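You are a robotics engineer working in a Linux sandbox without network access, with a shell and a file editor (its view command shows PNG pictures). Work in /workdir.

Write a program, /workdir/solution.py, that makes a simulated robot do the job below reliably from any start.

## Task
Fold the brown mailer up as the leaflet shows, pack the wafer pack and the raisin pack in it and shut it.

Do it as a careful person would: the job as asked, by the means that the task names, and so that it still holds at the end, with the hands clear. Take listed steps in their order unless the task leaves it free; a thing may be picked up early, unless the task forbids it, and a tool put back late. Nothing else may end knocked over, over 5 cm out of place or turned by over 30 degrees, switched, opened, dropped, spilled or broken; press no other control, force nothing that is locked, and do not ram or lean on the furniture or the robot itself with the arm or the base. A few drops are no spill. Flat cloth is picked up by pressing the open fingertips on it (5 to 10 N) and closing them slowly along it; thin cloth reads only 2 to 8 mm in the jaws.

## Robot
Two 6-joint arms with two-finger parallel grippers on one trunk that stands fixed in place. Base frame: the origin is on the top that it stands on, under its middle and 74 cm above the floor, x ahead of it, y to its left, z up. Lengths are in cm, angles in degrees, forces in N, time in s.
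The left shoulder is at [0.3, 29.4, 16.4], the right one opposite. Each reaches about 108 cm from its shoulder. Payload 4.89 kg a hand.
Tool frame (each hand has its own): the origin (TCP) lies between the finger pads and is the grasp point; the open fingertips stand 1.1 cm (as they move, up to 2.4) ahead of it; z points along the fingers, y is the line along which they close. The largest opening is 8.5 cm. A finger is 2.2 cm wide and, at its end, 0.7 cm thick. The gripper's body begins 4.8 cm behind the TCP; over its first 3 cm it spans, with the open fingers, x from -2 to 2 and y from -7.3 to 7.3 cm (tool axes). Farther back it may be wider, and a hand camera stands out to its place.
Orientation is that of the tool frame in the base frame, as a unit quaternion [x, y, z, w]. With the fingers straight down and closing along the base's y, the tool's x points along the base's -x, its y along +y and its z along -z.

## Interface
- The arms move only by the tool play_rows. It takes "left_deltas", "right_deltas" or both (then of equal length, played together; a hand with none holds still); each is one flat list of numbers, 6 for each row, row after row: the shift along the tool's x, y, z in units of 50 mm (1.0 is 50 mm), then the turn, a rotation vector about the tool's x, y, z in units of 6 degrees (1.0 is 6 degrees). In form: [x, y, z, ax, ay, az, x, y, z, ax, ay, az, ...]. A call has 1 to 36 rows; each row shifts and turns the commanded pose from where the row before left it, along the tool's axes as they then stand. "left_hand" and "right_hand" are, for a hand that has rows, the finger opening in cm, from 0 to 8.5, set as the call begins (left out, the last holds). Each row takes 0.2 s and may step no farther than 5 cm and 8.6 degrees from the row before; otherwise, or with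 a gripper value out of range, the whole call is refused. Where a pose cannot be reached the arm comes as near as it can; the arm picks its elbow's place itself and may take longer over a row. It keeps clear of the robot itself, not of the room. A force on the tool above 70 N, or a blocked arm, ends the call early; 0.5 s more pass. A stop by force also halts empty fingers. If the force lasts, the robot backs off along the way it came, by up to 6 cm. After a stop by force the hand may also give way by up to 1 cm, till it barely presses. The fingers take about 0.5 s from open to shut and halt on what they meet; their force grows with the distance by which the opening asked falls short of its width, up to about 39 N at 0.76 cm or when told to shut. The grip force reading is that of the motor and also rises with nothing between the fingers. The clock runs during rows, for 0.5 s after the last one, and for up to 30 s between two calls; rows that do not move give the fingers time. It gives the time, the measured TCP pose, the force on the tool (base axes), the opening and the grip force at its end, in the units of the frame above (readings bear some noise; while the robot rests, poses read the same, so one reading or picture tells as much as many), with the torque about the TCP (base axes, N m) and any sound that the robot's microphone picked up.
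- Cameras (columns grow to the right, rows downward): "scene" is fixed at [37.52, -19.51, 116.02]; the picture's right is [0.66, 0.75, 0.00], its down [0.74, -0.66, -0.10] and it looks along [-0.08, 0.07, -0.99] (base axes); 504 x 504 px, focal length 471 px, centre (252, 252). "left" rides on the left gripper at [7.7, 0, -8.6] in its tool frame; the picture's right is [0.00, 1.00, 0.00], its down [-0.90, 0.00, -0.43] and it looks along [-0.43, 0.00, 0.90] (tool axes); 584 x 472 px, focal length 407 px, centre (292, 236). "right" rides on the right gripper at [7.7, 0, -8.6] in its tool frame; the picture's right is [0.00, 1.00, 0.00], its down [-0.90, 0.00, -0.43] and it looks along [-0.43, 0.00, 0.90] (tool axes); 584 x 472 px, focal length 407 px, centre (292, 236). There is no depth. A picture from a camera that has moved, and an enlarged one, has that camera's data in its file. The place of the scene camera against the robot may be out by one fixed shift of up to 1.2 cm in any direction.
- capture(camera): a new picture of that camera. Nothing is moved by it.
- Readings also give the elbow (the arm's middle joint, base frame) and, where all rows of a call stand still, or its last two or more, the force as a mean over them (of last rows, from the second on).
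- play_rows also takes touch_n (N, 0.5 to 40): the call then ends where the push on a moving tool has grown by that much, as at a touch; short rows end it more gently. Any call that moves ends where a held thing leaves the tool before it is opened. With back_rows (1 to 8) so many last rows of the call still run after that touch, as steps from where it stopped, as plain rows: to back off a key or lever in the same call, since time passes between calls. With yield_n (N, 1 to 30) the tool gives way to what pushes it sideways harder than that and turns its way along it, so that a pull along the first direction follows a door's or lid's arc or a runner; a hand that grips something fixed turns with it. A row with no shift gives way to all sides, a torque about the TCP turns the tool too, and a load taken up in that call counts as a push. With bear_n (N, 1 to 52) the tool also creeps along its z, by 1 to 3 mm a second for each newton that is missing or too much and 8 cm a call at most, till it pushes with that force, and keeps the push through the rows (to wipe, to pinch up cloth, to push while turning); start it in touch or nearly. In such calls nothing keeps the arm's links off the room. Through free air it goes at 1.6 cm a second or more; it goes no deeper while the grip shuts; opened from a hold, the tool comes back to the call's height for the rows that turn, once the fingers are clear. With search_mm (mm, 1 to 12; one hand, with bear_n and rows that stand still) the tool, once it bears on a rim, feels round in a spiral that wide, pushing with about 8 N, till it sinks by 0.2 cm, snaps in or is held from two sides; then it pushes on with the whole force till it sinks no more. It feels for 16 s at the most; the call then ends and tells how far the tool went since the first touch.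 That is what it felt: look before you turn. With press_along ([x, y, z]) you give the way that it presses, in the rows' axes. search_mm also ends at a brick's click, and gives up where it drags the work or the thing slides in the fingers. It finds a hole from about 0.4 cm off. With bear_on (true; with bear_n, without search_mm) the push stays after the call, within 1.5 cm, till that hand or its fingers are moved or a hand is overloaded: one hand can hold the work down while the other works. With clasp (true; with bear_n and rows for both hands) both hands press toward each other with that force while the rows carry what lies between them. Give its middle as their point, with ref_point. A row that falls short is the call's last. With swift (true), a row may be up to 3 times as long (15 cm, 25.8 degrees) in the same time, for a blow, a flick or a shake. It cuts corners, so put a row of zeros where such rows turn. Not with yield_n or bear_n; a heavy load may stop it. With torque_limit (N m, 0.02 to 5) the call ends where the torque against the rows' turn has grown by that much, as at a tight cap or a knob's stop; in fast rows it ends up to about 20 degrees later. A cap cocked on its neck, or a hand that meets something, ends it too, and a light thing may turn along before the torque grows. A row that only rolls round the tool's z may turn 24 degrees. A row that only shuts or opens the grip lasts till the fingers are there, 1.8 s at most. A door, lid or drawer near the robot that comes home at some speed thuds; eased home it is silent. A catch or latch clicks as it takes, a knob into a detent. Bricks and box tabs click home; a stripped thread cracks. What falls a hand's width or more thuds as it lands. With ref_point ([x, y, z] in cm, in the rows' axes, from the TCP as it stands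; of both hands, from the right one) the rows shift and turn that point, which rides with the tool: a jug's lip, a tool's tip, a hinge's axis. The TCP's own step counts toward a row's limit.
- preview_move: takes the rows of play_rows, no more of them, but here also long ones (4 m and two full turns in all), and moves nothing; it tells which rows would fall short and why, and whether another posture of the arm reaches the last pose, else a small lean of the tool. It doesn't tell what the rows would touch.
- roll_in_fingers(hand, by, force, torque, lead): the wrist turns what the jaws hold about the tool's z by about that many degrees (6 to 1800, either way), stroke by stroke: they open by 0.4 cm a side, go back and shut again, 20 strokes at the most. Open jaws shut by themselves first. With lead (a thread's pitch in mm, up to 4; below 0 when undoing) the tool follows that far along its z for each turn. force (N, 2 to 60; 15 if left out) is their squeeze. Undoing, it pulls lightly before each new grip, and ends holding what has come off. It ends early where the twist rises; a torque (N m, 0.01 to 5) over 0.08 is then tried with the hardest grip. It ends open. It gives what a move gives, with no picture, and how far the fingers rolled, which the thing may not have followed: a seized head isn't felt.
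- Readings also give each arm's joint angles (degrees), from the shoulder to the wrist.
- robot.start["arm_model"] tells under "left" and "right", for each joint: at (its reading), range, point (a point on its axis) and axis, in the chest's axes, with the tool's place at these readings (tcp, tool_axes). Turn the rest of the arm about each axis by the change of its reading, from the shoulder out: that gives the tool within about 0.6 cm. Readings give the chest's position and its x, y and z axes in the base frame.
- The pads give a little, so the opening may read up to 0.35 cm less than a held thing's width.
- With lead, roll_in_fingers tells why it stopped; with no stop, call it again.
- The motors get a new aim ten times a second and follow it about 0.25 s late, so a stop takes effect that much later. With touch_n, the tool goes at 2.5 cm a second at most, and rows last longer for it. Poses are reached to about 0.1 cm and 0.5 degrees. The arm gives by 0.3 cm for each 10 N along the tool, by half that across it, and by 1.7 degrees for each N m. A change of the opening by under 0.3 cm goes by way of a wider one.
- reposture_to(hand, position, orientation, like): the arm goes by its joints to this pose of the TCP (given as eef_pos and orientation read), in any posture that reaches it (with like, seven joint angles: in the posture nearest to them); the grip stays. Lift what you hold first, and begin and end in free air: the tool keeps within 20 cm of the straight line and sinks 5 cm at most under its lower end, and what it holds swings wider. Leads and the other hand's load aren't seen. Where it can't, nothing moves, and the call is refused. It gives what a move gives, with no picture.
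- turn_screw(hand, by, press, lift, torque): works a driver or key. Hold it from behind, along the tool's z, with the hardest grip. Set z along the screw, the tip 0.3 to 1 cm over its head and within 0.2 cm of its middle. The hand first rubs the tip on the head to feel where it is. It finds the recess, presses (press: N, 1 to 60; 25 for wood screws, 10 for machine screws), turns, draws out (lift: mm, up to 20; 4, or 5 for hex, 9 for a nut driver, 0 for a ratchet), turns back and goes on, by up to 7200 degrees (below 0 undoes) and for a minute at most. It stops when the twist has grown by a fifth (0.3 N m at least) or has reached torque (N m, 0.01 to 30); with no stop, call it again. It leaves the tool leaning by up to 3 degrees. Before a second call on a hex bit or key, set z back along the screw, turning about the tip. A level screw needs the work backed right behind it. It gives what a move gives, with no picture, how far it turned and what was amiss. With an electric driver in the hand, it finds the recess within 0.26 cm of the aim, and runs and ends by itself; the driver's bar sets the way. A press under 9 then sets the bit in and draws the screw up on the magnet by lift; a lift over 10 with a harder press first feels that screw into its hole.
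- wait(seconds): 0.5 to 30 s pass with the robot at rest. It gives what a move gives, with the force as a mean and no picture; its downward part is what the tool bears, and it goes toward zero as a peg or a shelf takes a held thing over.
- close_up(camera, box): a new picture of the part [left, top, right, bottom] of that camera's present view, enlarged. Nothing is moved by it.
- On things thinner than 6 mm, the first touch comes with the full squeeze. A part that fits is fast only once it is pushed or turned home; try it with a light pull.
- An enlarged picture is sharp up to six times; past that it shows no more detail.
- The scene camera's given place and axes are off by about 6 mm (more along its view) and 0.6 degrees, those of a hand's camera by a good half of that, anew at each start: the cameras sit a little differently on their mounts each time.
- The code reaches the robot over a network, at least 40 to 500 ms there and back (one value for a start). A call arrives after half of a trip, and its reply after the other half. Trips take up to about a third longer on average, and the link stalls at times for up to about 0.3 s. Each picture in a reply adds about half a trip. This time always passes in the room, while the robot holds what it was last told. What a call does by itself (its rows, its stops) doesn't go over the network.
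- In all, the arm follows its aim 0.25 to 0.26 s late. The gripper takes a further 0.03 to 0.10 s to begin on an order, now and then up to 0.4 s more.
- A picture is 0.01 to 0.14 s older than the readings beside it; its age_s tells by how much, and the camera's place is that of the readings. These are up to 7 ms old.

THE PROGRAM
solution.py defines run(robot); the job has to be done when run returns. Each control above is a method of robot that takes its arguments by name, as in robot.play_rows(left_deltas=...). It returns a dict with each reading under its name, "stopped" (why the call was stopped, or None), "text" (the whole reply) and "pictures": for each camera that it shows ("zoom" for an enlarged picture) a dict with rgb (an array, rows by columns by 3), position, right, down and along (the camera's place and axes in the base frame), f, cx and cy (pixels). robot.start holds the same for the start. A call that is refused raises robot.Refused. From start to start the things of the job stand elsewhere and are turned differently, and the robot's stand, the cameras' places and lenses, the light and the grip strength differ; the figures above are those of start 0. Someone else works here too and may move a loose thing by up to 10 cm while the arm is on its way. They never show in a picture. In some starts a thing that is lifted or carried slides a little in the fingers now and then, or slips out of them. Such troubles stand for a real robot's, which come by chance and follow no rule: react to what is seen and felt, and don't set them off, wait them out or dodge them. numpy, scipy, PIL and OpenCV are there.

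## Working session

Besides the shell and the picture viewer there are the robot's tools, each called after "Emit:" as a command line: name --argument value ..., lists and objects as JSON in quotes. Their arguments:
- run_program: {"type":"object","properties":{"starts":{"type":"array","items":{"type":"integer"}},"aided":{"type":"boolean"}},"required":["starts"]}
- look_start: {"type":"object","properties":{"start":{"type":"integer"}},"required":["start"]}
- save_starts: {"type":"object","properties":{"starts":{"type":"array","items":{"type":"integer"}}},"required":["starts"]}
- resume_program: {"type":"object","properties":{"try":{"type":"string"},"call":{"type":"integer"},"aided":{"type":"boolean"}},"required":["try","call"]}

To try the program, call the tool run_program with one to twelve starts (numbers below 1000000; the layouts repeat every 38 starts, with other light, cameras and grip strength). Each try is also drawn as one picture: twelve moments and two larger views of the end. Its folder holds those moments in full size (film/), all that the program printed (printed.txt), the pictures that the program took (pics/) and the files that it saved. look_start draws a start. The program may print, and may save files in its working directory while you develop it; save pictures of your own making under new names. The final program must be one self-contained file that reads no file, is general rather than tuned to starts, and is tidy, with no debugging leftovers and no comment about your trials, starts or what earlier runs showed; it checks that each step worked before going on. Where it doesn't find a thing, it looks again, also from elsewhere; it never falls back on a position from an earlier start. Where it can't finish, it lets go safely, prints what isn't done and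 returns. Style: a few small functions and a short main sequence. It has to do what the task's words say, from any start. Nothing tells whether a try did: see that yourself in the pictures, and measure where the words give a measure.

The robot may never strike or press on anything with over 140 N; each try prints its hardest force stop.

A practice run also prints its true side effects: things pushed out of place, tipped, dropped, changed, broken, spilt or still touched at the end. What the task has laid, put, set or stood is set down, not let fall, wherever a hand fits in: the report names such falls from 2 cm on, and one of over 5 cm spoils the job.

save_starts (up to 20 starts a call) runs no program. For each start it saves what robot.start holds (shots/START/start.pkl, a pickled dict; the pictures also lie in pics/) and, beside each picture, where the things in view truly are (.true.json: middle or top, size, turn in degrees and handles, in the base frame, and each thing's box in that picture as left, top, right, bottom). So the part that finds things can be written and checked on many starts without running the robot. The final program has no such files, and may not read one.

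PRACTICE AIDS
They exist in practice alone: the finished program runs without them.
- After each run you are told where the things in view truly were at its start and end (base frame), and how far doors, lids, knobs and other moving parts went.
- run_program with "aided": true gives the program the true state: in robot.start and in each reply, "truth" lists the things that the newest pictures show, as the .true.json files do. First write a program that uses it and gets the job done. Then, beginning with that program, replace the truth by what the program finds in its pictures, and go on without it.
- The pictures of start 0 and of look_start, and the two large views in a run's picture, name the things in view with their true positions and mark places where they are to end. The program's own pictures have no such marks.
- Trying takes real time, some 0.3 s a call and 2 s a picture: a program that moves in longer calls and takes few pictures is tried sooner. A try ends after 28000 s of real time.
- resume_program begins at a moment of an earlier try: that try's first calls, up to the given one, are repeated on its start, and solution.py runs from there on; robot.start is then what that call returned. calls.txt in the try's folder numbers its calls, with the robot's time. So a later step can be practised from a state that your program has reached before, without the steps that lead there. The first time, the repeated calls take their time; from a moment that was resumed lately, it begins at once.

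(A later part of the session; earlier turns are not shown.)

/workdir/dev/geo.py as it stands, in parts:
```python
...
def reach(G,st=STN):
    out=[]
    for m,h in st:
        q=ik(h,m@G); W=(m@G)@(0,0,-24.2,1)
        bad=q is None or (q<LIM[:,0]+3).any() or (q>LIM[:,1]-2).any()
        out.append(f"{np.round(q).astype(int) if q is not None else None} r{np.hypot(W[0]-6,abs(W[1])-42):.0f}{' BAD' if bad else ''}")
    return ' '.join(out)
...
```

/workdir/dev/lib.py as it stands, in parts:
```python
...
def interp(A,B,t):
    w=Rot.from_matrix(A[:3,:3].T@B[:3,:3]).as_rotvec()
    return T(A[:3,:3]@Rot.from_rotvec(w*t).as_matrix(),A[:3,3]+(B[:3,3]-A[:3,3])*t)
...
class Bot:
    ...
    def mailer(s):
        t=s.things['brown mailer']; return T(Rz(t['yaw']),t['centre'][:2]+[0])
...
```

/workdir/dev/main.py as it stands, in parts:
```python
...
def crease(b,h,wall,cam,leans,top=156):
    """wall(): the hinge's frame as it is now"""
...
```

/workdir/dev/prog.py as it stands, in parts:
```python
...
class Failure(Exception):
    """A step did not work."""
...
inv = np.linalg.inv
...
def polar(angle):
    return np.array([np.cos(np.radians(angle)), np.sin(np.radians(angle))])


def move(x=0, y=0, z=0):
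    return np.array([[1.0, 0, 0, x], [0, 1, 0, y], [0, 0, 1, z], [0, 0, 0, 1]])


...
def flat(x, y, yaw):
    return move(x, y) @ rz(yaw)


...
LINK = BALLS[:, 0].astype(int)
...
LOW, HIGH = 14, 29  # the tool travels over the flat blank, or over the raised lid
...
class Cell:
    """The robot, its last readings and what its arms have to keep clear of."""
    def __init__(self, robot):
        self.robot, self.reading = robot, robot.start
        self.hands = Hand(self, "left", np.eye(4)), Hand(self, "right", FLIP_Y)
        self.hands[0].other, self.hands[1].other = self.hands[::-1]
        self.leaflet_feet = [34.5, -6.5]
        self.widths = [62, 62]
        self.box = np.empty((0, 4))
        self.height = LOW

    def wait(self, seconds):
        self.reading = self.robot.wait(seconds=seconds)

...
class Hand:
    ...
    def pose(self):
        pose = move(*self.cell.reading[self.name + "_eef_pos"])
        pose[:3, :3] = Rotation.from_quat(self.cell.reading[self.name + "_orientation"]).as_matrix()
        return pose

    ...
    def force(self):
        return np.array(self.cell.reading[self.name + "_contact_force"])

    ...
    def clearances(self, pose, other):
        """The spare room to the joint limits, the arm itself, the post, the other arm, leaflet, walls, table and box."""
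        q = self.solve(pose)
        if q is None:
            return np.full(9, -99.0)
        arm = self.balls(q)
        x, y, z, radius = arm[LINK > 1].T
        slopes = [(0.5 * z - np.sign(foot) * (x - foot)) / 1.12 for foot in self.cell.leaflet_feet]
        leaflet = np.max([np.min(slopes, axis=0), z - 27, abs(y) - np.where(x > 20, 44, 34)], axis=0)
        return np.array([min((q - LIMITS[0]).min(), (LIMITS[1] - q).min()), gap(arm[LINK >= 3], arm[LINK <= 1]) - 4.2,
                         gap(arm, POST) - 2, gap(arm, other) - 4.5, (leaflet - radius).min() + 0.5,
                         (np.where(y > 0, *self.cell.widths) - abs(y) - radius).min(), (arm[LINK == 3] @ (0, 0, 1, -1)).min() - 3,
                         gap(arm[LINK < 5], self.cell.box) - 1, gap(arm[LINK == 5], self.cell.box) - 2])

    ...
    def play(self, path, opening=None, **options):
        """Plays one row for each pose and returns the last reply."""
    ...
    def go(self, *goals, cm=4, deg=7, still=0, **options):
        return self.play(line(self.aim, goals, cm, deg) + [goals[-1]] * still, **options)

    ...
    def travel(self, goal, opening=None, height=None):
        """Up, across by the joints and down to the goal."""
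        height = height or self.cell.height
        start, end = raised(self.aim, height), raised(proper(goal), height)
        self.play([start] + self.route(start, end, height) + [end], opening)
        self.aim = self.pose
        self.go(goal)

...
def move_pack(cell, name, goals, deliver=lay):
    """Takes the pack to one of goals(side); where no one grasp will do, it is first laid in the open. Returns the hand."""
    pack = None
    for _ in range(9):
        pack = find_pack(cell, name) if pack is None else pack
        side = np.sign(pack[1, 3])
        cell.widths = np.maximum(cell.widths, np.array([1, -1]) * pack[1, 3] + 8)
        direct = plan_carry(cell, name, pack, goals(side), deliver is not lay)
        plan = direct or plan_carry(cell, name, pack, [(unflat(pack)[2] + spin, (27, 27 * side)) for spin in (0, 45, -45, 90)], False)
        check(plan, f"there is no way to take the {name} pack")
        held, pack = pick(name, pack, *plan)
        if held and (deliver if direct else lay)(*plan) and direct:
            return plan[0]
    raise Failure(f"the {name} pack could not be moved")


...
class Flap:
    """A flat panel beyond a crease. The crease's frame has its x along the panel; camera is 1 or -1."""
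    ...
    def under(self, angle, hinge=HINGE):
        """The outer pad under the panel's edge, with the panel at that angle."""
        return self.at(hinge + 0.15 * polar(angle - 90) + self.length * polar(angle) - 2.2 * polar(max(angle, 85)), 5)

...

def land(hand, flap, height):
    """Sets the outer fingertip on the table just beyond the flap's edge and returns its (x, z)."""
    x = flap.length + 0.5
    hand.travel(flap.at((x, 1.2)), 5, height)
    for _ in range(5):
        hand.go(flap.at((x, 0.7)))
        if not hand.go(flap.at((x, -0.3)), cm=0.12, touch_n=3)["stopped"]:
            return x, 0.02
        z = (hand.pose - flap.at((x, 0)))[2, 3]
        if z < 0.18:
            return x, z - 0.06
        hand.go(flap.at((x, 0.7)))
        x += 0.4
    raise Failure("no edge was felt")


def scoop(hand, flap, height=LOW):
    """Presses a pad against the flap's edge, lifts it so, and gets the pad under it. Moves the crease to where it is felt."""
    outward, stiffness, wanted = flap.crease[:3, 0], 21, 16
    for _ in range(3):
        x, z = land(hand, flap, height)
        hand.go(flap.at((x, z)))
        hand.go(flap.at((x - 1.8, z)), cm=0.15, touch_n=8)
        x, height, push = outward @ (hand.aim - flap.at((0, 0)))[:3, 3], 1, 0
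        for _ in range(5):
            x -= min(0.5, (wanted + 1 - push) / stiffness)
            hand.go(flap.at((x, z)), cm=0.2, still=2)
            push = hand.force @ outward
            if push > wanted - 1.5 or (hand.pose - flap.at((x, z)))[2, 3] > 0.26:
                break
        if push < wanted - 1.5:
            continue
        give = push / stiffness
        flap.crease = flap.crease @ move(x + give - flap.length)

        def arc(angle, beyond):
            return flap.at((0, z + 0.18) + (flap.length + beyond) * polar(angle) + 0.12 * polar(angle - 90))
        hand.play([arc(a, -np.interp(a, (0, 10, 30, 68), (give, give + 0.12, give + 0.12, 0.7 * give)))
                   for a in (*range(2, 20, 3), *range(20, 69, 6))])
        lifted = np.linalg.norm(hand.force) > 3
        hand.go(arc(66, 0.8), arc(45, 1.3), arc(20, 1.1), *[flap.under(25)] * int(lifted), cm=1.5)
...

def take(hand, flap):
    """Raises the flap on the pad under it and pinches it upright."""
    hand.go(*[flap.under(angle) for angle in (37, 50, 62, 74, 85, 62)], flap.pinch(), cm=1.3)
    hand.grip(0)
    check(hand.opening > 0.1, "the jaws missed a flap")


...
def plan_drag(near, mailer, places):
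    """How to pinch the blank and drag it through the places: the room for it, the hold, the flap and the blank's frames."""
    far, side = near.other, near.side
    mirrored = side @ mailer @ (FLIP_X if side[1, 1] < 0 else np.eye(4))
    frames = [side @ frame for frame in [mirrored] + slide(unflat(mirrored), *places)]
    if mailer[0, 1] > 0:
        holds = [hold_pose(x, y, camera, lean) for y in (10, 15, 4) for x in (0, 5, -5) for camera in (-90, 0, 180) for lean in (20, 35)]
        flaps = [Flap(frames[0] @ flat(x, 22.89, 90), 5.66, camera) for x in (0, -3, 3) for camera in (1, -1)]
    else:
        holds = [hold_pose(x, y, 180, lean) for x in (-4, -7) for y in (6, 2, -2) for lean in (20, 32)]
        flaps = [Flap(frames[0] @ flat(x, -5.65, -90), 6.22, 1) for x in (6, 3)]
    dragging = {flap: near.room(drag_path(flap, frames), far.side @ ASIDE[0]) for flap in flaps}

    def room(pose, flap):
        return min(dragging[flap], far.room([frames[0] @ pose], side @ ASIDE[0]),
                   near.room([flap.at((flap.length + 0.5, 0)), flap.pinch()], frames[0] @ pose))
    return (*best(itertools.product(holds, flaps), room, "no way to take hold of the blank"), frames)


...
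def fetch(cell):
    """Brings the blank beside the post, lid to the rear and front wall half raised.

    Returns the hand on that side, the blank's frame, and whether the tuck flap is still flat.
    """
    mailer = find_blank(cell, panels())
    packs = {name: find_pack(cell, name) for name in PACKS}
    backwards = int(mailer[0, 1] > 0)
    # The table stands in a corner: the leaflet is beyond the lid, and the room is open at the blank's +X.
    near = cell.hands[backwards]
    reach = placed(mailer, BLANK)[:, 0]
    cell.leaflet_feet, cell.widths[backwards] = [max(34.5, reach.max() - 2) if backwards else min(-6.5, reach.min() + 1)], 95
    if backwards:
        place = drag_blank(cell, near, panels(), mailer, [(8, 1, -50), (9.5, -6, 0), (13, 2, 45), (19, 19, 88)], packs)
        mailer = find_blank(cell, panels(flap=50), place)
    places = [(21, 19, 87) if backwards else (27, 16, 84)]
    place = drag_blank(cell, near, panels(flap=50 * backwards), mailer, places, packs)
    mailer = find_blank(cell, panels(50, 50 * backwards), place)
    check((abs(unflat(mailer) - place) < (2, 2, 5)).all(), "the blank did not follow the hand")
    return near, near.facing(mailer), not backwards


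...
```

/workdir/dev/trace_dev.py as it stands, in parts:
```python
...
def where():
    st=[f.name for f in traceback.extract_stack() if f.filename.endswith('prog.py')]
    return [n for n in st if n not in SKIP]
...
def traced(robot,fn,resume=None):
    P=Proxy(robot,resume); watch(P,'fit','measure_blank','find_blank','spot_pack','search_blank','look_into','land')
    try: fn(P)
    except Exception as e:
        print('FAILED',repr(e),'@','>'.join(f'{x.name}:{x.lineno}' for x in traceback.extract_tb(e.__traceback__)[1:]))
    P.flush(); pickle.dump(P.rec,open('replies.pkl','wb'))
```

```bash
cd /workdir && grep -n -E "scoop|land|take" runs/076_start5/log.txt | cut -c1-170 | head -130
```

```text
67:54 land>travel   l:39.4,6.0,14.2 F1,2,0 o5.04 | 
68:55 land>travel   l:39.3,5.9,3.3 F1,0,-0 o5.04 | 
69:56 scoop>land   l:39.4,5.9,2.9 F-1,0,-0 o5.04 | 
70:57 scoop>land   l:39.4,5.9,2.4 F0,0,-0 o5.04 | !! touch 6
71:    = land 6.72,0.00 
72:58 drag_blank>scoop   l:39.4,5.9,2.4 F1,-1,0 o5.04 | 
73:59 drag_blank>scoop   l:39.4,5.9,2.4 F1,0,0 o5.04 | !! touch 4
74:60 drag_blank>scoop   l:39.2,5.9,2.3 F10,1,1 o5.15 | 
75:61 drag_blank>scoop   l:39.1,5.9,2.3 F13,1,2 o5.29 | 
76:62 drag_blank>scoop   l:38.6,5.9,2.4 F11,3,0 o5.2 | 
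77:63 drag_blank>scoop   l:38.5,6.0,2.4 F14,5,0 o5.26 | M(29.6,-0.6,0.2,95) 
78:64 drag_blank>scoop   l:34.8,5.6,7.8 F-0,-1,-0 o5.04 | fw=22 
79:65 drag_blank>scoop   l:39.4,5.8,4.9 F-0,1,0 o5.04 | 
80:66 land>travel   l:39.2,5.8,3.5 F1,1,0 o5.04 | 
81:67 land>travel   l:39.3,5.9,3.6 F-0,0,-1 o5.04 | 
82:68 scoop>land   l:39.3,5.9,3.1 F0,0,0 o5.04 | 
83:69 scoop>land   l:39.3,6.0,2.5 F-1,-0,1 o5.04 | fw=15 !! touch 8
84:70 scoop>land   l:39.3,6.0,3.1 F0,0,-0 o5.04 | 
85:71 scoop>land   l:39.7,6.0,3.0 F-1,-0,-0 o5.04 | 
86:72 scoop>land   l:39.8,6.0,2.6 F-1,0,1 o5.04 | fw=13 !! touch 6
87:73 scoop>land   l:39.7,6.1,3.0 F-0,0,-0 o5.04 | fw=16 
88:74 scoop>land   l:40.1,6.0,2.9 F-0,-0,0 o5.04 | 
89:75 scoop>land   l:40.1,6.1,2.6 F1,1,2 o5.04 | fw=12 !! touch 7
90:76 scoop>land   l:40.1,6.1,3.0 F-0,0,0 o5.04 | fw=16 
91:77 scoop>land   l:40.5,6.1,3.0 F-0,-0,0 o5.04 | 
92:78 scoop>land   l:40.6,6.2,2.6 F-1,1,2 o5.04 | fw=10 !! touch 7
93:79 scoop>land   l:40.5,6.0,3.0 F0,-0,-1 o5.04 | fw=16 
94:80 scoop>land   l:40.9,6.1,3.0 F-1,-1,-0 o5.04 | 
95:81 scoop>land   l:41.0,6.1,2.5 F-0,-0,2 o5.04 | fw=7 !! touch 9
96:    = land 8.32,0.09 
97:82 drag_blank>scoop   l:40.9,6.1,2.5 F1,-0,2 o5.04 | 
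98:83 drag_blank>scoop   l:39.0,6.0,2.4 F-0,-1,2 o5.04 | fw=12 
99:84 drag_blank>scoop   l:38.5,6.0,2.4 F0,2,3 o5.04 | fw=16 
100:85 drag_blank>scoop   l:38.2,6.0,2.4 F8,-0,2 o5.17 | 
101:86 drag_blank>scoop   l:38.0,6.0,2.6 F15,2,6 o5.28 | fw=18 
102:87 drag_blank>scoop   l:34.4,5.7,7.8 F3,0,-0 o5.09 | fw=72 
103:88 drag_blank>scoop   l:37.6,5.9,2.8 F-0,0,-1 o5.04 | fw=33 
104:89 drag_blank>take   l:34.4,5.7,6.1 F1,-1,0 o5.04 | fw=70 
105:90 take>grip   l:34.6,5.7,6.2 F7,0,3 o0.31 | fw=91 
129:110 land>travel   l:0.3,15.7,14.1 F-0,0,0 o4.97 | 
130:111 land>travel   l:0.2,15.5,3.3 F0,0,0 o4.97 | 
131:112 scoop>land   l:0.1,15.5,2.9 F1,0,0 o4.97 | 
132:113 scoop>land   l:0.0,15.6,2.4 F0,-0,1 o4.97 | !! touch 8
133:    = land 6.16,-0.01 
134:114 raise_back_wall>scoop   l:0.0,15.6,2.4 F1,1,3 o4.97 | 
135:115 raise_back_wall>scoop   l:0.1,15.5,2.4 F-1,0,1 o4.97 | !! touch 3
136:116 raise_back_wall>scoop   l:0.5,15.5,2.4 F-3,0,2 o5.04 | 
137:117 raise_back_wall>scoop   l:0.8,15.5,2.3 F-11,2,4 o5.21 | M(27.1,16.1,0.2,85) 
138:118 raise_back_wall>scoop   l:1.0,15.6,2.3 F-16,3,2 o5.25 | M(27.3,16.1,0.2,84) 
139:119 raise_back_wall>scoop   l:4.0,15.3,7.3 F-7,3,7 o5.14 | tf=61 
140:120 raise_back_wall>scoop   l:1.3,15.4,2.5 F-0,0,0 o5.01 | tf=27 
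141:121 raise_back_wall>take   l:3.9,15.2,5.6 F-2,0,1 o5.06 | tf=56 lid=3 
142:122 take>grip   l:4.1,15.1,5.7 F6,0,1 o0.31 | tf=88 lid=0 
191:171 land>travel   r:25.6,-4.4,14.0 F0,1,-0 o5.0 | 
192:172 land>travel   r:25.8,-4.4,3.4 F-0,0,0 o5.0 | 
193:173 scoop>land   r:25.8,-4.4,2.9 F1,0,-1 o5.0 | 
194:174 scoop>land   r:25.8,-4.5,2.4 F0,-0,1 o5.0 | !! touch 8
195:    = land 6.67,0.00 
196:175 roll_side>scoop   r:25.8,-4.5,2.4 F-0,0,1 o5.0 | 
197:176 roll_side>scoop   r:25.9,-3.9,2.4 F-0,-2,3 o5.03 | M(27.5,16.1,0.2,84) !! touch 8
198:177 roll_side>scoop   r:25.9,-3.8,2.3 F-2,-14,2 o5.18 | 
199:178 roll_side>scoop   r:26.2,-0.3,8.0 F-3,-6,8 o5.11 | liw=57 lwt=8 
200:179 roll_side>scoop   r:26.0,-3.3,2.7 F-1,0,1 o5.02 | liw=24 lwt=-0 
228:207 take_over>travel   r:31.1,6.6,14.1 F0,0,0 o4.0 | 
229:208 take_over>travel   r:31.3,6.7,10.2 F0,1,1 o4.0 | 
230:209 take_over   r:27.6,7.1,4.1 F0,0,0 o4.0 | 
231:210 take_over>grip   r:27.7,7.1,4.1 F-0,-1,-0 o0.97 | 
250:229 land>travel   l:27.8,4.9,14.1 F-1,0,0 o5.02 | 
251:230 land>travel   l:27.5,4.7,3.4 F-1,-0,0 o5.02 | 
252:231 scoop>land   l:27.5,4.7,2.8 F0,1,-0 o5.02 | 
253:232 scoop>land   l:27.6,4.7,2.4 F-1,0,1 o5.02 | !! touch 6
254:    = land 6.67,0.00 
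255:233 roll_side>scoop   l:27.6,4.7,2.4 F1,0,0 o5.02 | 
256:234 roll_side>scoop   l:27.5,4.0,2.4 F0,4,1 o5.07 | !! touch 8
257:235 roll_side>scoop   l:27.6,3.8,2.3 F1,12,1 o5.24 | M(26.9,-16.1,0.2,89) 
258:236 roll_side>scoop   l:27.6,3.7,2.3 F0,17,3 o5.34 | 
259:237 roll_side>scoop   l:27.6,0.1,7.9 F-1,3,4 o5.11 | M(27.0,-16.3,0.2,89) riw=60 rwt=8 
260:238 roll_side>scoop   l:27.7,3.3,2.8 F0,0,-0 o5.04 | riw=26 rwt=-0 
312:290 take_over>travel   l:36.4,-2.9,14.1 F-0,0,-1 o3.98 | 
313:291 take_over>travel   l:36.3,-2.8,10.2 F0,0,-1 o3.98 | 
314:292 take_over   l:33.6,-0.6,4.1 F0,-0,0 o3.98 | 
315:293 take_over>grip   l:33.6,-0.6,4.1 F0,0,-1 o0.92 | 
317:295 take_over>back_off   r:24.3,-16.9,8.3 F-0,0,-1 o2.99 | 
```

```bash
cd /workdir && cat > /tmp/sc.py <<'E'
import sys,pickle; sys.path.insert(0,'/workdir/dev')
from prog import *
np.set_printoptions(precision=2,suppress=True,linewidth=200)
rec=pickle.load(open(f'/workdir/runs/{sys.argv[1]}/replies.pkl','rb'))
class R: start=rec[0][2]
cell=Cell(R)
for i in range(int(sys.argv[2]),int(sys.argv[3])+1):
    n,k,r=rec[i]
    if 'left_eef_pos' not in r: continue
    cell.reading=r; h=cell.hands['right_deltas' in k]; P=h.pose; o=h.opening
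    ahead = 5.7 * np.sqrt(1 - (o / 11.4 - 0.106) ** 2) - 3.29
    T={t['name']:t for t in r.get('truth') or []}; M=T.get('brown mailer')
    F=flat(*M['centre'][:2],M['yaw'])
    c=[(inv(F)@P@np.array([sx*1.1,sy*o/2,ahead,1]))[:3] for sy in(1,-1) for sx in (1,-1)]
    c=sorted(c,key=lambda p:p[2])[:2]
    print(i,c[0],c[1],'F',F[:3,:3].T@h.force,'o',o,M['centre'],M['yaw'],M.get('tilt'),[(n.split()[2:],t['now']) for n,t in T.items() if 'now' in t and abs(t['now'])>0.3][:3], h.other.force)
E
python /tmp/sc.py 076_start12 63 87; echo; python /tmp/sc.py 076_start5 56 65;  python /tmp/sc.py 076_start5 112 119; python /tmp/sc.py 076_start5 173 178; python -c "
import pickle
r=pickle.load(open('/workdir/runs/076_start12/replies.pkl','rb'))
print(r[79][2]['text']); print(r[79][2]['truth'])"
```

```text
63 [-4.97 -5.98  0.22] [-4.97  2.56  0.22] F [-1.16  3.58 39.3 ] o 8.54 [17.0, 4.3, 0.2] 89.0 0 [] [-0.9 -0.1 -0.2]
65 [  5.07 -12.51  11.64] [  7.27 -12.52  11.64] F [-0.1 -0.  -1.1] o 5.01 [17.0, 4.3, 0.2] 89.0 0 [] [-3.5 -0.8 39.4]
66 [  4.9  -12.14   1.1 ] [  7.1  -12.12   1.11] F [ 0.11 -0.5   0.8 ] o 5.01 [17.0, 4.3, 0.2] 89.0 0 [] [-4.7 -0.3 40.2]
67 [  7.12 -12.11   0.61] [  4.92 -12.13   0.61] F [ 0.91 -0.78 -0.4 ] o 5.01 [17.0, 4.3, 0.2] 89.0 0 [] [-3.2 -1.6 39.9]
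68 [  4.93 -12.12   0.06] [  7.13 -12.11   0.06] F [ 0.61 -0.39  0.5 ] o 5.01 [17.0, 4.3, 0.2] 89.0 0 [] [-3.8 -1.3 39.1]
69 [  7.13 -12.12   0.05] [  4.93 -12.13   0.05] F [0.59 0.41 3.2 ] o 5.01 [17.0, 4.3, 0.2] 89.0 0 [] [-4.3  0.  39.1]
70 [  7.08 -11.91   0.09] [  4.88 -11.92   0.09] F [-0.27 -1.8  -0.9 ] o 5.04 [17.0, 4.3, 0.2] 89.0 0 [] [-3.5 -0.8 40. ]
71 [  4.96 -11.8    0.13] [  7.16 -11.78   0.13] F [ 1.57 -9.87 -1.3 ] o 5.14 [17.0, 4.3, 0.2] 89.0 0 [(['front', 'wall'], 0.4)] [-4.9 -2.2 39.5]
72 [  4.92 -11.87   0.09] [  7.12 -11.89   0.09] F [  5.2 -13.7  -0.7] o 5.17 [16.8, 4.2, 0.2] 90.0 0 [(['right', 'outer', 'wall'], 0.5)] [-5.7 -3.2 40.1]
73 [  7.06 -11.41   0.3 ] [  4.86 -11.39   0.3 ] F [ 2.3 -4.4  7.3] o 5.08 [16.8, 4.2, 0.2] 90.0 0 [(['right', 'outer', 'wall'], 0.7)] [-5.2 -2.4 40.2]
74 [  7.05 -12.69   1.23] [  4.85 -12.66   1.23] F [-0.1 -0.1  0.8] o 5.01 [16.8, 4.2, 0.2] 90.0 0 [(['right', 'outer', 'wall'], 0.7)] [-4.6 -2.  40. ]
75 [  4.81 -12.66   1.12] [  7.01 -12.7    1.12] F [ 0.5  0.2 -0.6] o 5.01 [16.8, 4.2, 0.2] 90.0 0 [(['right', 'outer', 'wall'], 0.7)] [-5.1 -1.9 39.5]
76 [  4.76 -12.58   0.64] [  6.96 -12.62   0.64] F [-0.   1.1 -0.1] o 5.01 [16.8, 4.2, 0.2] 90.0 0 [(['right', 'outer', 'wall'], 0.7)] [-5.2 -2.2 39.7]
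77 [  4.73 -12.64   0.07] [  6.93 -12.68   0.07] F [-0.5 -0.1  0.6] o 5.01 [16.8, 4.2, 0.2] 90.0 0 [(['right', 'outer', 'wall'], 0.7)] [-5.2 -2.4 39.6]
78 [  6.91 -12.68   0.07] [  4.71 -12.63   0.07] F [ 0.1 -0.5  0.3] o 5.01 [16.8, 4.2, 0.2] 90.0 0 [(['right', 'outer', 'wall'], 0.7)] [-4.6 -1.7 39.4]
79 [  4.77 -11.76   0.14] [  6.97 -11.81   0.14] F [ 0.7 -0.4  2.3] o 5.03 [16.8, 4.2, 0.2] 90.0 0 [(['right', 'outer', 'wall'], 0.7)] [-5.8 -2.4 40.1]
80 [  6.9  -11.52   0.32] [  4.7  -11.48   0.32] F [ 0.2 -3.5  6.3] o 5.1 [16.8, 4.2, 0.2] 90.0 0 [(['right', 'outer', 'wall'], 0.7)] [-4.4 -1.8 39. ]
81 [  6.88 -12.7    1.07] [  4.68 -12.66   1.07] F [-0.2  0.2  1. ] o 5.02 [16.8, 4.2, 0.2] 90.0 0 [(['right', 'outer', 'wall'], 0.7)] [-4.9 -1.6 39.3]
82 [  7.03 -12.67   1.26] [  4.83 -12.63   1.26] F [-0.7 -0.1  0. ] o 5.02 [16.8, 4.2, 0.2] 90.0 0 [(['right', 'outer', 'wall'], 0.7)] [-4.6 -1.6 39.4]
83 [  7.1  -12.62   0.76] [  4.9  -12.58   0.76] F [-0.2  0.2  0.1] o 5.02 [16.8, 4.2, 0.2] 90.0 0 [(['right', 'outer', 'wall'], 0.7)] [-4.5 -1.2 39.6]
84 [  4.9  -12.62   0.05] [  7.1  -12.66   0.05] F [ 0.2 -0.2 -0.3] o 5.02 [16.8, 4.2, 0.2] 90.0 0 [(['right', 'outer', 'wall'], 0.7)] [-4.4 -2.1 39.3]
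85 [  7.08 -12.66   0.05] [  4.88 -12.62   0.05] F [1.2 0.2 0.7] o 5.02 [16.8, 4.2, 0.2] 90.0 0 [(['right', 'outer', 'wall'], 0.7)] [-5.2 -1.8 40.4]
86 [  4.84 -11.78   0.2 ] [  7.04 -11.83   0.2 ] F [2.1 0.4 3.4] o 5.05 [16.8, 4.2, 0.2] 90.0 0 [(['right', 'outer', 'wall'], 0.7)] [-4.3 -2.1 38.9]
87 [  7.07 -11.5    0.33] [  4.87 -11.45   0.33] F [ 1.4 -2.3  5. ] o 5.05 [16.8, 4.2, 0.2] 90.0 0 [(['right', 'outer', 'wall'], 0.7)] [-4.  -1.4 39. ]

56 [  4.68 -12.39   0.6 ] [  6.88 -12.39   0.6 ] F [ 0.55  0.76 -0.2 ] o 5.04 [29.7, -0.6, 0.2] 94.0 0 [] [-3.1 -4.5 37.9]
57 [  6.89 -12.43   0.07] [  4.69 -12.42   0.07] F [ 0.1  -0.01 -0.1 ] o 5.04 [29.7, -0.6, 0.2] 94.0 0 [] [-4.  -4.9 38.3]
58 [  4.69 -12.45   0.04] [  6.89 -12.46   0.04] F [-0.65 -0.66  0.5 ] o 5.04 [29.7, -0.6, 0.2] 94.0 0 [] [-3.  -3.6 37.9]
59 [  6.89 -12.41   0.06] [  4.69 -12.4    0.07] F [ 0.02 -1.2   0.3 ] o 5.04 [29.7, -0.6, 0.2] 94.0 0 [] [-4.  -4.7 37.3]
60 [  4.68 -12.3    0.03] [  6.88 -12.3    0.03] F [  0.09 -10.23   0.8 ] o 5.15 [29.7, -0.6, 0.2] 94.0 0 [] [-2.8 -5.1 38. ]
61 [  4.68 -12.31   0.08] [  6.88 -12.32   0.08] F [  0.31 -12.75   2.2 ] o 5.29 [29.7, -0.6, 0.2] 94.0 0 [] [-3.  -4.  38.6]
62 [  4.79 -11.87   0.07] [  6.99 -11.86   0.07] F [  2.24 -10.98   0.3 ] o 5.2 [29.6, -0.6, 0.2] 94.0 0 [] [-5.2 -3.5 38.3]
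63 [  4.67 -11.91   0.13] [  6.87 -11.93   0.14] F [  4.02 -14.91   0.3 ] o 5.26 [29.6, -0.6, 0.2] 95.0 0 [(['front', 'wall'], 0.8)] [-4.4 -3.4 38.8]
64 [ 4.49 -8.01  5.47] [ 6.69 -8.04  5.48] F [-0.96  0.49 -0.3 ] o 5.04 [29.6, -0.5, 0.2] 95.0 0 [(['front', 'wall'], 22.0)] [-5.4 -2.1 38.2]
65 [  4.32 -12.6    2.55] [  6.52 -12.63   2.55] F [0.83 0.33 0.3 ] o 5.04 [29.6, -0.5, 0.2] 95.0 0 [(['front', 'wall'], 22.0)] [-5.2 -3.3 39. ]
112 [-1.7  28.94  0.51] [-3.9  28.96  0.51] F [ 0.56 -0.65  0.4 ] o 4.97 [26.9, 16.0, 0.2] 85.0 0 [(['front', 'wall'], 46.4), (['right', 'outer', 'wall'], 0.5)] [-9.  -6.1 39.4]
113 [-1.66 28.99  0.05] [-3.86 29.01  0.05] F [-0.27 -0.33  1.3 ] o 4.97 [26.9, 16.0, 0.2] 85.0 0 [(['front', 'wall'], 46.4), (['right', 'outer', 'wall'], 0.5)] [-8.3 -4.5 38.3]
114 [-1.66 29.    0.04] [-3.86 29.02  0.05] F [ 1.27 -0.79  3.3 ] o 4.97 [26.9, 16.0, 0.2] 85.0 0 [(['front', 'wall'], 46.4), (['right', 'outer', 'wall'], 0.5)] [-7.6 -4.3 37.6]
115 [-1.73 28.99  0.05] [-3.93 29.01  0.06] F [0.13 0.81 1.  ] o 4.97 [27.0, 16.0, 0.2] 85.0 0 [(['front', 'wall'], 46.4), (['right', 'outer', 'wall'], 0.5)] [-7.4 -4.  38.7]
116 [-1.67 28.64  0.05] [-3.87 28.66  0.06] F [0.04 3.01 2.5 ] o 5.04 [27.0, 16.0, 0.2] 85.0 0 [(['front', 'wall'], 46.4)] [-7.2 -4.3 38.7]
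117 [-1.74 28.59  0.05] [-3.94 28.62  0.06] F [ 1.33 11.16  4.1 ] o 5.21 [27.1, 16.1, 0.2] 85.0 0 [(['front', 'wall'], 46.4)] [-5.3 -2.4 39.4]
118 [-2.21 28.52  0.07] [-4.41 28.51  0.07] F [ 0.97 16.59  2.3 ] o 5.25 [27.3, 16.1, 0.2] 84.0 0 [(['front', 'wall'], 46.4)] [ 1.9 -1.8 37.4]
119 [-2.15 25.56  5.02] [-4.35 25.56  5.03] F [1.92 7.54 6.9 ] o 5.14 [27.4, 16.1, 0.2] 84.0 0 [(['tuck', 'flap'], 60.9), (['front', 'wall'], 46.4)] [ 5.  -2.9 37.2]
173 [-22.81  -1.64   0.53] [-22.83   0.56   0.54] F [ 0.5  -0.95 -0.6 ] o 5.0 [27.4, 16.1, 0.2] 84.0 0 [(['left', 'inner', 'wall'], 1.0), (['left', 'wall', 'top'], -0.8), (['right', 'front', 'ear'], -36.2)] [-5.3  0.  39.7]
174 [-22.89  -1.65   0.06] [-22.91   0.55   0.07] F [-0.08 -0.21  1.3 ] o 5.0 [27.4, 16.1, 0.2] 84.0 0 [(['left', 'inner', 'wall'], 1.0), (['left', 'wall', 'top'], -0.8), (['right', 'front', 'ear'], -36.2)] [-6.1  1.1 38.2]
175 [-22.89  -1.65   0.06] [-22.91   0.55   0.07] F [0.28 0.23 0.8 ] o 5.0 [27.4, 16.1, 0.2] 84.0 0 [(['left', 'inner', 'wall'], 1.0), (['left', 'wall', 'top'], -0.8), (['right', 'front', 'ear'], -36.2)] [-6.3  0.3 38.2]
176 [-22.39   0.6    0.06] [-22.38  -1.6    0.07] F [-2.24  0.27  3.3 ] o 5.03 [27.5, 16.1, 0.2] 84.0 0 [(['left', 'inner', 'wall'], 0.7), (['left', 'wall', 'top'], -0.5), (['right', 'front', 'ear'], -36.2)] [-6.3 -0.9 37.2]
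177 [-22.33   0.6    0.05] [-22.32  -1.6    0.06] F [-14.52   0.38   2.2 ] o 5.18 [27.5, 16.1, 0.2] 84.0 0 [(['left', 'inner', 'wall'], 0.6), (['left', 'wall', 'top'], -0.4), (['right', 'front', 'ear'], -36.2)] [-5.9  0.5 38.4]
178 [-18.89   0.67   5.66] [-18.88  -1.53   5.67] F [-5.8   2.61  7.9 ] o 5.11 [27.5, 16.2, 0.2] 84.0 0 [(['left', 'inner', 'wall'], 56.9), (['right', 'front', 'ear'], -36.2), (['left', 'wall', 'top'], 8.1)] [-5.4  1.6 38.3]
time_s: 169.9
left_eef_pos: [26.3, 10.11, 2.47]
left_orientation: [0.713, 0.699, -0.036, -0.037]
left_contact_force: [0.4, 0.7, 2.3]
left_ft_torque: [0.02, -0.08, 0.04]
left_opening: 5.03
left_finger_force: 0.5
left_joint angles: [34.5, 4.6, 0.0, 138.5, 138.2, 86.8, -56.7]
left_elbow: [8.42, 39.39, 58.71]
right_eef_pos: [18.59, -0.3, 1.7]
right_orientation: [-0.678, 0.68, 0.199, 0.196]
right_contact_force: [-5.8, -2.4, 40.1]
right_still pressing with: 40
right_ft_torque: [-0.18, 0.34, 0.34]
right_opening: 8.63
right_finger_force: 2.3
right_joint angles: [40.9, 17.3, 0.0, 153.2, 192.8, 66.0, -44.2]
right_elbow: [15.27, -33.14, 56.9]
left joints allow a turn about the tool's z of: [110.0, -230.0]
chest position: [0.01, -0.02, 16.39]
chest axes: [[1.0, 0.0, 0.0003], [0.0, 1.0, 0.0], [-0.0003, 0.0, 1.0]]
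hardest press of base, trunk or arm so far: 139 N
stops so far: 2
stopped in row 9 (left hand): the force on the tool changed by as much as was asked; the commanded pose now lies on the row's line, as far along as the tool got
[{'name': 'brown mailer', 'centre': [16.8, 4.2, 0.2], 'size': [18.6, 11.3, 0.3], 'yaw': 90.0, 'tilt': 0, 'foot_top_z': [0.0, 0.3]}, {'name': 'wafer pack', 'centre': [28.0, -45.4, 0.9], 'size': [11.5, 4.0, 1.8], 'yaw': 0.0, 'tilt': 0, 'foot_top_z': [0.0, 1.8]}, {'name': 'brown mailer inside', 'top': [16.4, 4.2, 0.3], 'size': [14.2, 8.6], 'yaw': 90.0}, {'name': 'raisin pack', 'centre': [28.1, 45.8, 0.9], 'size': [6.2, 4.2, 1.8], 'yaw': -90.0, 'tilt': 0, 'foot_top_z': [0.0, 1.8]}, {'name': 'brown mailer right front ear', 'centre': [25.4, 15.8, 0.2], 'handles': [[25.0, 17.7, 0.2]], 'moves': 'turns', 'axis': [1.0, 0.01, 0.0], 'pivot': [25.6, 13.3, 0.2], 'now': 0.0, 'shut_open': [90.0, 0.0]}, {'name': 'brown mailer front wall', 'centre': [25.6, 4.3, 0.2], 'moves': 'turns', 'axis': [0.01, -1.0, 0.0], 'pivot': [22.4, 4.3, 0.2], 'now': 0.0, 'shut_open': [90.0, 0.0]}, {'name': 'brown mailer left outer wall', 'centre': [16.9, -8.3, 0.2], 'moves': 'turns', 'axis': [-1.0, -0.01, 0.0], 'pivot': [16.8, -5.1, 0.2], 'now': 0.0, 'shut_open': [90.0, 0.0]}, {'name': 'brown mailer left front ear', 'centre': [25.5, -7.2, 0.2], 'handles': [[25.1, -9.2, 0.2]], 'moves': 'turns', 'axis': [-1.0, -0.01, 0.0], 'pivot': [25.7, -4.7, 0.2], 'now': 0.0, 'shut_open': [90.0, 0.0]}, {'name': 'brown mailer back wall', 'centre': [8.0, 4.2, 0.2], 'moves': 'turns', 'axis': [-0.01, 1.0, 0.0], 'pivot': [11.1, 4.2, 0.2], 'now': 0.0, 'shut_open': [90.0, 0.0]}, {'name': 'brown mailer left wall top', 'centre': [16.9, -11.8, 0.2], 'moves': 'turns', 'axis': [-1.0, -0.01, 0.0], 'pivot': [16.9, -11.4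, 0.2], 'now': -0.0, 'shut_open': [90.0, 0.0]}, {'name': 'brown mailer right outer wall', 'centre': [16.7, 16.7, 0.2], 'moves': 'turns', 'axis': [1.0, 0.01, 0.0], 'pivot': [16.7, 13.6, 0.2], 'now': 0.7, 'shut_open': [90.0, 0.0]}, {'name': 'brown mailer left back ear', 'centre': [8.2, -7.3, 0.2], 'handles': [[8.6, -9.3, 0.2]], 'moves': 'turns', 'axis': [-1.0, -0.01, 0.0], 'pivot': [8.0, -4.8, 0.2], 'now': 0.0, 'shut_open': [90.0, 0.0]}, {'name': 'brown mailer right wall top', 'centre': [16.7, 20.2, 0.2], 'moves': 'turns', 'axis': [1.0, 0.01, 0.0], 'pivot': [16.7, 19.9, 0.2], 'now': -0.1, 'shut_open': [90.0, 0.0]}, {'name': 'brown mailer left inner wall', 'centre': [16.9, -15.2, 0.2], 'handles': [[16.9, -17.5, 0.2]], 'moves': 'turns', 'axis': [-1.0, -0.01, 0.0], 'pivot': [16.9, -12.1, 0.2], 'now': -0.0, 'shut_open': [90.0, 0.0]}, {'name': 'brown mailer right inner wall', 'centre': [16.7, 23.6, 0.3], 'handles': [[16.6, 26.0, 0.3]], 'moves': 'turns', 'axis': [1.0, 0.01, 0.0], 'pivot': [16.7, 20.5, 0.2], 'now': -0.0, 'shut_open': [90.0, 0.0]}, {'name': 'brown mailer right back ear', 'centre': [8.0, 15.7, 0.2], 'handles': [[8.4, 17.6, 0.2]], 'moves': 'turns', 'axis': [1.0, 0.01, 0.0], 'pivot': [7.8, 13.2, 0.2], 'now': 0.0, 'shut_open': [90.0, 0.0]}]
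```

```bash
cd /workdir && cat > dev/exp.py <<'E'
"""helpers for experiments on a resumed state (aided)"""
import sys; sys.path.insert(0,'/workdir/dev')
import prog
from prog import *
np.set_printoptions(precision=2,suppress=True,linewidth=200)
def truth(cell): return {t['name']:t for t in cell.reading.get('truth') or []}
def frame(cell):
    M=truth(cell)['brown mailer']; return flat(*M['centre'][:2],M['yaw'])
def angle(cell,name): return truth(cell)['brown mailer '+name]['now']
def tip(hand,flap):
    o=hand.opening; ahead = 5.7 * np.sqrt(1 - (o / 11.4 - 0.106) ** 2) - 3.29
    c=[(inv(flap.crease)@hand.pose@np.array([0,sy*o/2,ahead,1]))[[0,2]] for sy in(1,-1)]
    return max(c,key=lambda p:p[0])
def show(tag,hand,flap,name='front wall'):
    F=flap.crease[:3,:3].T@hand.force; M=truth(hand.cell)['brown mailer']
    print(tag,'tip',tip(hand,flap),'F',F[[0,2]].round(1),'a',angle(hand.cell,name),M['centre'][:2],M['yaw'])
E
cat > solution.py <<'E'
import sys; sys.path.insert(0,'/workdir/dev')
from exp import *
def run(robot):
    cell=Cell(robot); cell.wait(0.5); hand=cell.hands[0]; cell.leaflet_feet=[-10]
    for lean,along in (6,6),(0,6),(-5,6),(12,6):
        flap=Flap(frame(cell)@flat(along,-5.65,-90),6.22,1)
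        at=lambda x,z: flap.at((x,z),lean)
        if lean==6: hand.travel(at(6.9,1.2),5)
        hand.go(at(6.9,0.6)); z=-0.05
        for _ in range(3):
            hand.go(at(6.9,z),cm=0.2,still=2)
            if hand.force[2]>3.5: break
            z-=0.1
        show(f'lean {lean} landed z={z:.2f}',hand,flap)
        x=6.9-0.3
        for _ in range(9):
            x-=0.17
            hand.go(at(x,z),cm=0.2,still=2); show(f'  x={x:.2f}',hand,flap)
            if (flap.crease[:3,0]@hand.force)>14 or tip(hand,flap)[1]>0.25: break
        hand.go(at(6.9,z+0.1),at(6.9,0.8),cm=0.4)
    lean=6; flap=Flap(frame(cell)@flat(6,-5.65,-90),6.22,1)
    hand.go(at(6.9,0.6)); z=-0.15; hand.go(at(6.9,z),cm=0.2,still=2); x=6.4
    for _ in range(9):
        x-=0.15
        hand.go(at(x,z),cm=0.2,still=2); show(f'  x={x:.2f}',hand,flap)
        if (flap.crease[:3,0]@hand.force)>9: break
    for a in (1,2,4,7,10,14,18,22,26,30,35,40):
        hand.go(at(*((0,z+0.18)+x*polar(a)+0.12*polar(a-90))),cm=0.3,still=1); show(f'arc {a}',hand,flap)
E
```

```text
(no output)
```

Emit:
resume_program --try "runs/076_start12" --call 64 --aided true

```text
start 12: the program ran to its end; ended at 231 s after 53 calls; force stops 0; side effects: mailer is still touched; mailer front is still touched; picture: runs/077_start12/film.png
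truly, at the start (base frame, cm): brown mailer middle [17.0, 4.3, 0.2], turned 89.0 degrees; wafer pack middle [26.9, -27.5, 0.9], turned 26.0 degrees; brown mailer inside top [16.6, 4.3, 0.3], turned 89.0 degrees; raisin pack middle [17.8, 36.5, 0.9], turned 130.0 degrees; brown mailer left front ear middle [25.5, -7.3, 0.2], turned to -0.0 degrees (shut 90.0, open 0.0)
truly, at the end (base frame, cm): brown mailer middle [16.6, 4.2, 0.2], turned 91.0 degrees; wafer pack middle [28.0, -45.4, 0.9], turned 0.0 degrees; brown mailer inside top [16.2, 4.2, 0.3], turned 91.0 degrees; raisin pack middle [28.1, 45.8, 0.9], turned -90.0 degrees; brown mailer right front ear middle [25.0, 15.9, 0.3], turned to 0.0 degrees (shut 90.0, open 0.0); brown mailer front wall middle [25.4, 4.4, 0.3], turned to 3.3 degrees (shut 90.0, open 0.0); brown mailer left outer wall middle [16.9, -8.3, 0.2], turned to 0.0 degrees (shut 90.0, open 0.0); brown mailer left front ear middle [25.5, -7.1, 0.3], turned to 0.0 degrees (shut 90.0, open 0.0); brown mailer back wall middle [7.8, 4.1, 0.2], turned to 0.1 degrees (shut 90.0, open 0.0); brown mailer right outer wall middle [16.4, 16.7, 0.2], turned to 0.7 degrees (shut 90.0, open 0.0); brown mailer left back ear middle [8.2, -7.4, 0.2], turned to 0.0 degrees (shut 90.0, open 0.0); brown mailer right wall top middle [16.3, 20.2, 0.2], turned to -0.1 degrees (shut 90.0, open 0.0); brown mailer left inner wall middle [17.0, -15.2, 0.2], turned to -0.0 degrees (shut 90.0, open 0.0); brown mailer right inner wall middle [16.2, 23.6, 0.3], turned to -0.0 degrees (shut 90.0, open 0.0); brown mailer right back ear middle [7.7, 15.6, 0.2], turned to 0.0 degrees (shut 90.0, open 0.0); brown mailer lid middle [-0.8, 3.9, 0.2], turned to -0.1 degrees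 (shut 90.0, open 0.0)
truly, parts that move: brown mailer left front ear turns from 90 (shut) to 0 (open) degrees: -0 at the start, -0 to -0 on the way, 0 at the end; brown mailer right front ear turns from 90 (shut) to 0 (open) degrees: -0 at the start, -0 to -0 on the way, 0 at the end; brown mailer right inner wall turns from 90 (shut) to 0 (open) degrees: 0 at the start, 0 to 0 on the way, -0 at the end; brown mailer right wall top turns from 90 (shut) to 0 (open) degrees: 0 at the start, -0.1 to 0 on the way, -0.1 at the end; brown mailer right outer wall turns from 90 (shut) to 0 (open) degrees: -0 at the start, -0 to 0.7 on the way, 0.7 at the end; brown mailer front wall turns from 90 (shut) to 0 (open) degrees: 0 at the start, 0 to 23.2 on the way, 3.3 at the end; brown mailer right back ear turns from 90 (shut) to 0 (open) degrees: 0 at the start, 0 to 0 on the way, 0 at the end; brown mailer back wall turns from 90 (shut) to 0 (open) degrees: -0 at the start, -0 to 0.1 on the way, 0.1 at the end
lean 6 landed z=-0.15 tip [6.77 0.02] F [0.6 4.9] a 0.0 [17.0, 4.3] 89.0
  x=6.43 tip [6.33 0.04] F [2.8 4.5] a 0.0 [17.0, 4.3] 89.0
  x=6.26 tip [6.27 0.05] F [6.7 4. ] a 0.0 [17.0, 4.3] 89.0
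  x=6.09 tip [6.25 0.05] F [10.2  2.3] a 0.0 [17.0, 4.3] 89.0
  x=5.92 tip [6.19 0.06] F [11.   2.7] a 0.0 [17.0, 4.3] 89.0
  x=5.75 tip [6.03 0.08] F [12.4  0.8] a 0.0 [16.9, 4.3] 90.0
  x=5.58 tip [6.   0.08] F [12.7  2. ] a 0.0 [16.9, 4.3] 90.0
  x=5.41 tip [5.86 0.07] F [15.9  1.6] a 0.0 [16.8, 4.2] 90.0
lean 0 landed z=-0.05 tip [6.73 0.23] F [-1.1  7.7] a 0.0 [16.8, 4.2] 90.0
  x=6.43 tip [6.33 0.13] F [0.9 5.8] a 0.0 [16.8, 4.2] 90.0
  x=6.26 tip [6.2  0.26] F [2.6 8.6] a 0.0 [16.8, 4.2] 90.0
lean -5 landed z=-0.05 tip [6.62 0.53] F [-7.6 20.6] a 0.0 [16.8, 4.2] 90.0
  x=6.43 tip [6.14 0.35] F [-6.7 15.3] a 0.0 [16.8, 4.2] 90.0
lean 12 landed z=-0.05 tip [6.95 0.07] F [1.5 5.7] a 0.0 [16.8, 4.3] 90.0
  x=6.43 tip [6.6  0.11] F [3.1 4.8] a 0.0 [16.8, 4.3] 90.0
  x=6.26 tip [6.44 0.11] F [2.8 4.9] a 0.0 [16.8, 4.3] 90.0
  x=6.09 tip [6.28 0.09] F [3.9 4.7] a 0.0 [16.8, 4.3] 90.0
  x=5.92 tip [6.28 0.09] F [6.1 6.2] a 0.0 [16.8, 4.3] 90.0
  x=5.75 tip [6.22 0.11] F [10.8  6.4] a 0.0 [16.8, 4.3] 90.0
  x=5.58 tip [6.17 0.11] F [14.   2.3] a 0.0 [16.8, 4.2] 90.0
  x=5.41 tip [6.11 0.12] F [17.1  4.9] a 0.0 [16.8, 4.2] 90.0
  x=6.25 tip [6.46 0.06] F [3.4 6.3] a 0.0 [16.8, 4.2] 90.0
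  x=6.10 tip [6.26 0.06] F [4.2 7.1] a 0.0 [16.8, 4.2] 90.0
  x=5.95 tip [6.17 0.04] F [5.9 5.4] a 0.0 [16.8, 4.2] 90.0
  x=5.80 tip [6.16 0.03] F [7.8 4.8] a 0.0 [16.8, 4.2] 90.0
  x=5.65 tip [6.16 0.03] F [11.5  4.7] a 0.0 [16.8, 4.2] 90.0
arc 1 tip [6.15 0.03] F [12.5  2. ] a 0.0 [16.8, 4.2] 90.0
arc 2 tip [6.1  0.04] F [11.   0.4] a 0.1 [16.7, 4.2] 91.0
arc 4 tip [6.06 0.2 ] F [12.6 -1.4] a 1.5 [16.7, 4.2] 91.0
arc 7 tip [6.05 0.43] F [11.  -1.2] a 3.6 [16.7, 4.2] 91.0
arc 10 tip [5.98 0.75] F [11.9 -2.2] a 6.4 [16.7, 4.2] 91.0
arc 14 tip [5.91 1.15] F [11.7 -2.4] a 9.9 [16.7, 4.2] 91.0
arc 18 tip [5.78 1.54] F [11.5 -1.9] a 13.9 [16.7, 4.2] 91.0
arc 22 tip [5.65 1.85] F [ 9.8 -0.9] a 16.4 [16.6, 4.2] 91.0
arc 26 tip [5.51 2.23] F [12.1 -0.5] a 19.9 [16.6, 4.2] 91.0
arc 30 tip [5.36 2.58] F [11.3 -0.3] a 23.2 [16.6, 4.2] 91.0
arc 35 tip [4.63 3.01] F [ 0.4 -0.3] a 3.3 [16.6, 4.2] 91.0
arc 40 tip [4.32 3.39] F [ 0.5 -0.3] a 3.3 [16.6, 4.2] 91.0
```

```bash
cd /workdir && cp dev/prog.py dev/prog_076.py && python - <<'E'
import re
s=open('dev/prog.py').read()
a=s.index('def land(hand, flap, height):'); b=s.index('def take(hand, flap):')
s=s[:a]+'''def land(hand, flap, height):
    """Sets the outer fingertip on the table just beyond the flap's edge and returns its (x, z)."""
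    x = flap.length + 0.5
    hand.travel(flap.at((x, 1.2)), 5, height)
    for _ in range(6):
        hand.go(flap.at((x, 0.7)))
        if not hand.go(flap.at((x, -0.3)), cm=0.12, touch_n=3)["stopped"]:
            return x, 0.02
        z = (hand.pose - flap.at((x, 0)))[2, 3]
        if z < 0.18:
            return x, z
        hand.go(flap.at((x, 0.7)))
        x += 0.4
    raise Failure("no edge was felt")


def bear_on_edge(hand, flap, x, least, z, opening):
    """Slides the fingertip in along the table until it bears on the edge. Returns its x, and the edge's if it was met."""
    hand.go(flap.at((x, z - 0.12), opening=opening), cm=0.3)
    x, z, stiffness = x - 0.85, z - 0.12, 21
    for _ in range(8):
        hand.go(flap.at((x, z), opening=opening), cm=0.25, still=2)
        push, _, load = hand.force @ flap.crease[:3, :3]
        if push > 14.5:
            return x, x + push / stiffness
        if x <= least:
            break
        x, z = max(least, x - min(0.5, (17 - push) / stiffness)), z - 0.03 * max(0, 3 - load)
    return x, None


def scoop(hand, flap, height=LOW):
    """Lifts the flap by a pad pressed against its edge, and gets the pad under it. Moves the crease to where it is felt.

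    A flap that slips off stays partly raised, so further passes take it with wider jaws.
    """
    beyond, table = land(hand, flap, height)
    least, felt = beyond - 3, False
    for opening in 5, 7, 7, 7, 7:
        def arc(angle, radius):
            return flap.at((0, table + 0.12) + radius * polar(angle) + 0.12 * polar(angle - 90), opening=opening)
        if opening > 5:
            hand.go(flap.at((beyond, 3), opening=opening), flap.at((beyond, 0.5), opening=opening), cm=1, opening=opening)
        x, edge = bear_on_edge(hand, flap, beyond, least, table, opening)
        if edge and not felt:
            flap.crease = flap.crease @ move(edge - flap.length)
            x, beyond, felt = x + flap.length - edge, flap.length + 0.6, True
        least = x - 0.3 if felt else least
        hand.play([arc(a, x + np.interp(a, (0, 10, 30, 68), (0, -0.12, -0.12, 0.22))) for a in (*range(2, 20, 3), *range(20, 69, 6))])
        lifted = np.linalg.norm(hand.force) > 3
        hand.go(*[arc(a, flap.length + out) for a, out in ((66, 0.8), (45, 1.3), (20, 1.1))], cm=1.5)
        if lifted:
            return hand.go(flap.under(25), cm=1.5, opening=5)
    raise Failure("a flap could not be lifted")


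'''+s[b:]
s=s.replace("        self.widths = [62, 62]\n","        self.walls = np.array([[-27.0, -62], [58, 62]])\n")
s=s.replace("""(np.where(y > 0, *self.cell.widths) - abs(y) - radius).min(), (arm""","""(np.minimum(flat_place - self.cell.walls[0], self.cell.walls[1] - flat_place).min(axis=1) - radius).min(),
                         (arm""")
s=s.replace("""        x, y, z, radius = arm[LINK > 1].T
""","""        x, y, z, radius = arm[LINK > 1].T
        flat_place = np.c_[x, y]
""")
s=s.replace("""        cell.widths = np.maximum(cell.widths, np.array([1, -1]) * pack[1, 3] + 8)
""","""        cell.walls[:, 1] = min(cell.walls[0, 1], pack[1, 3] - 8), max(cell.walls[1, 1], pack[1, 3] + 8)
""")
s=s.replace("""    cell.leaflet_feet, cell.widths[backwards] = [max(34.5, reach.max() - 2) if backwards else min(-6.5, reach.min() + 1)], 95
""","""    cell.leaflet_feet = [max(34.5, reach.max() - 2) if backwards else min(-6.5, reach.min() + 1)]
    if backwards:
        cell.walls = np.array([[-99, -95], [max(58, mailer[0, 3] + 54), 62]])
    else:
        cell.walls = np.array([[min(-27, mailer[0, 3] - 54), -62], [99, 95]])
""")
s=s.replace("for x in (-4, -7) for y in (6, 2, -2) for lean","for x in (-1, -4, -7) for y in (10, 6, 2, -0.4) for lean")
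open('dev/prog.py','w').write(s)
E
cat > solution.py <<'E'
import sys; sys.path.insert(0,'/workdir/dev')
from exp import *
import trace_dev
def go(robot):
    cell=Cell(robot); cell.wait(0.5); hand=cell.hands[0]; cell.leaflet_feet=[-10]; cell.walls[0,0]=-37
    flap=Flap(frame(cell)@flat(6,-5.65,-90),6.22,1)
    scoop(hand,flap); take(hand,flap)
def run(robot): trace_dev.traced(robot,go)
E
```

```text
(no output)
```

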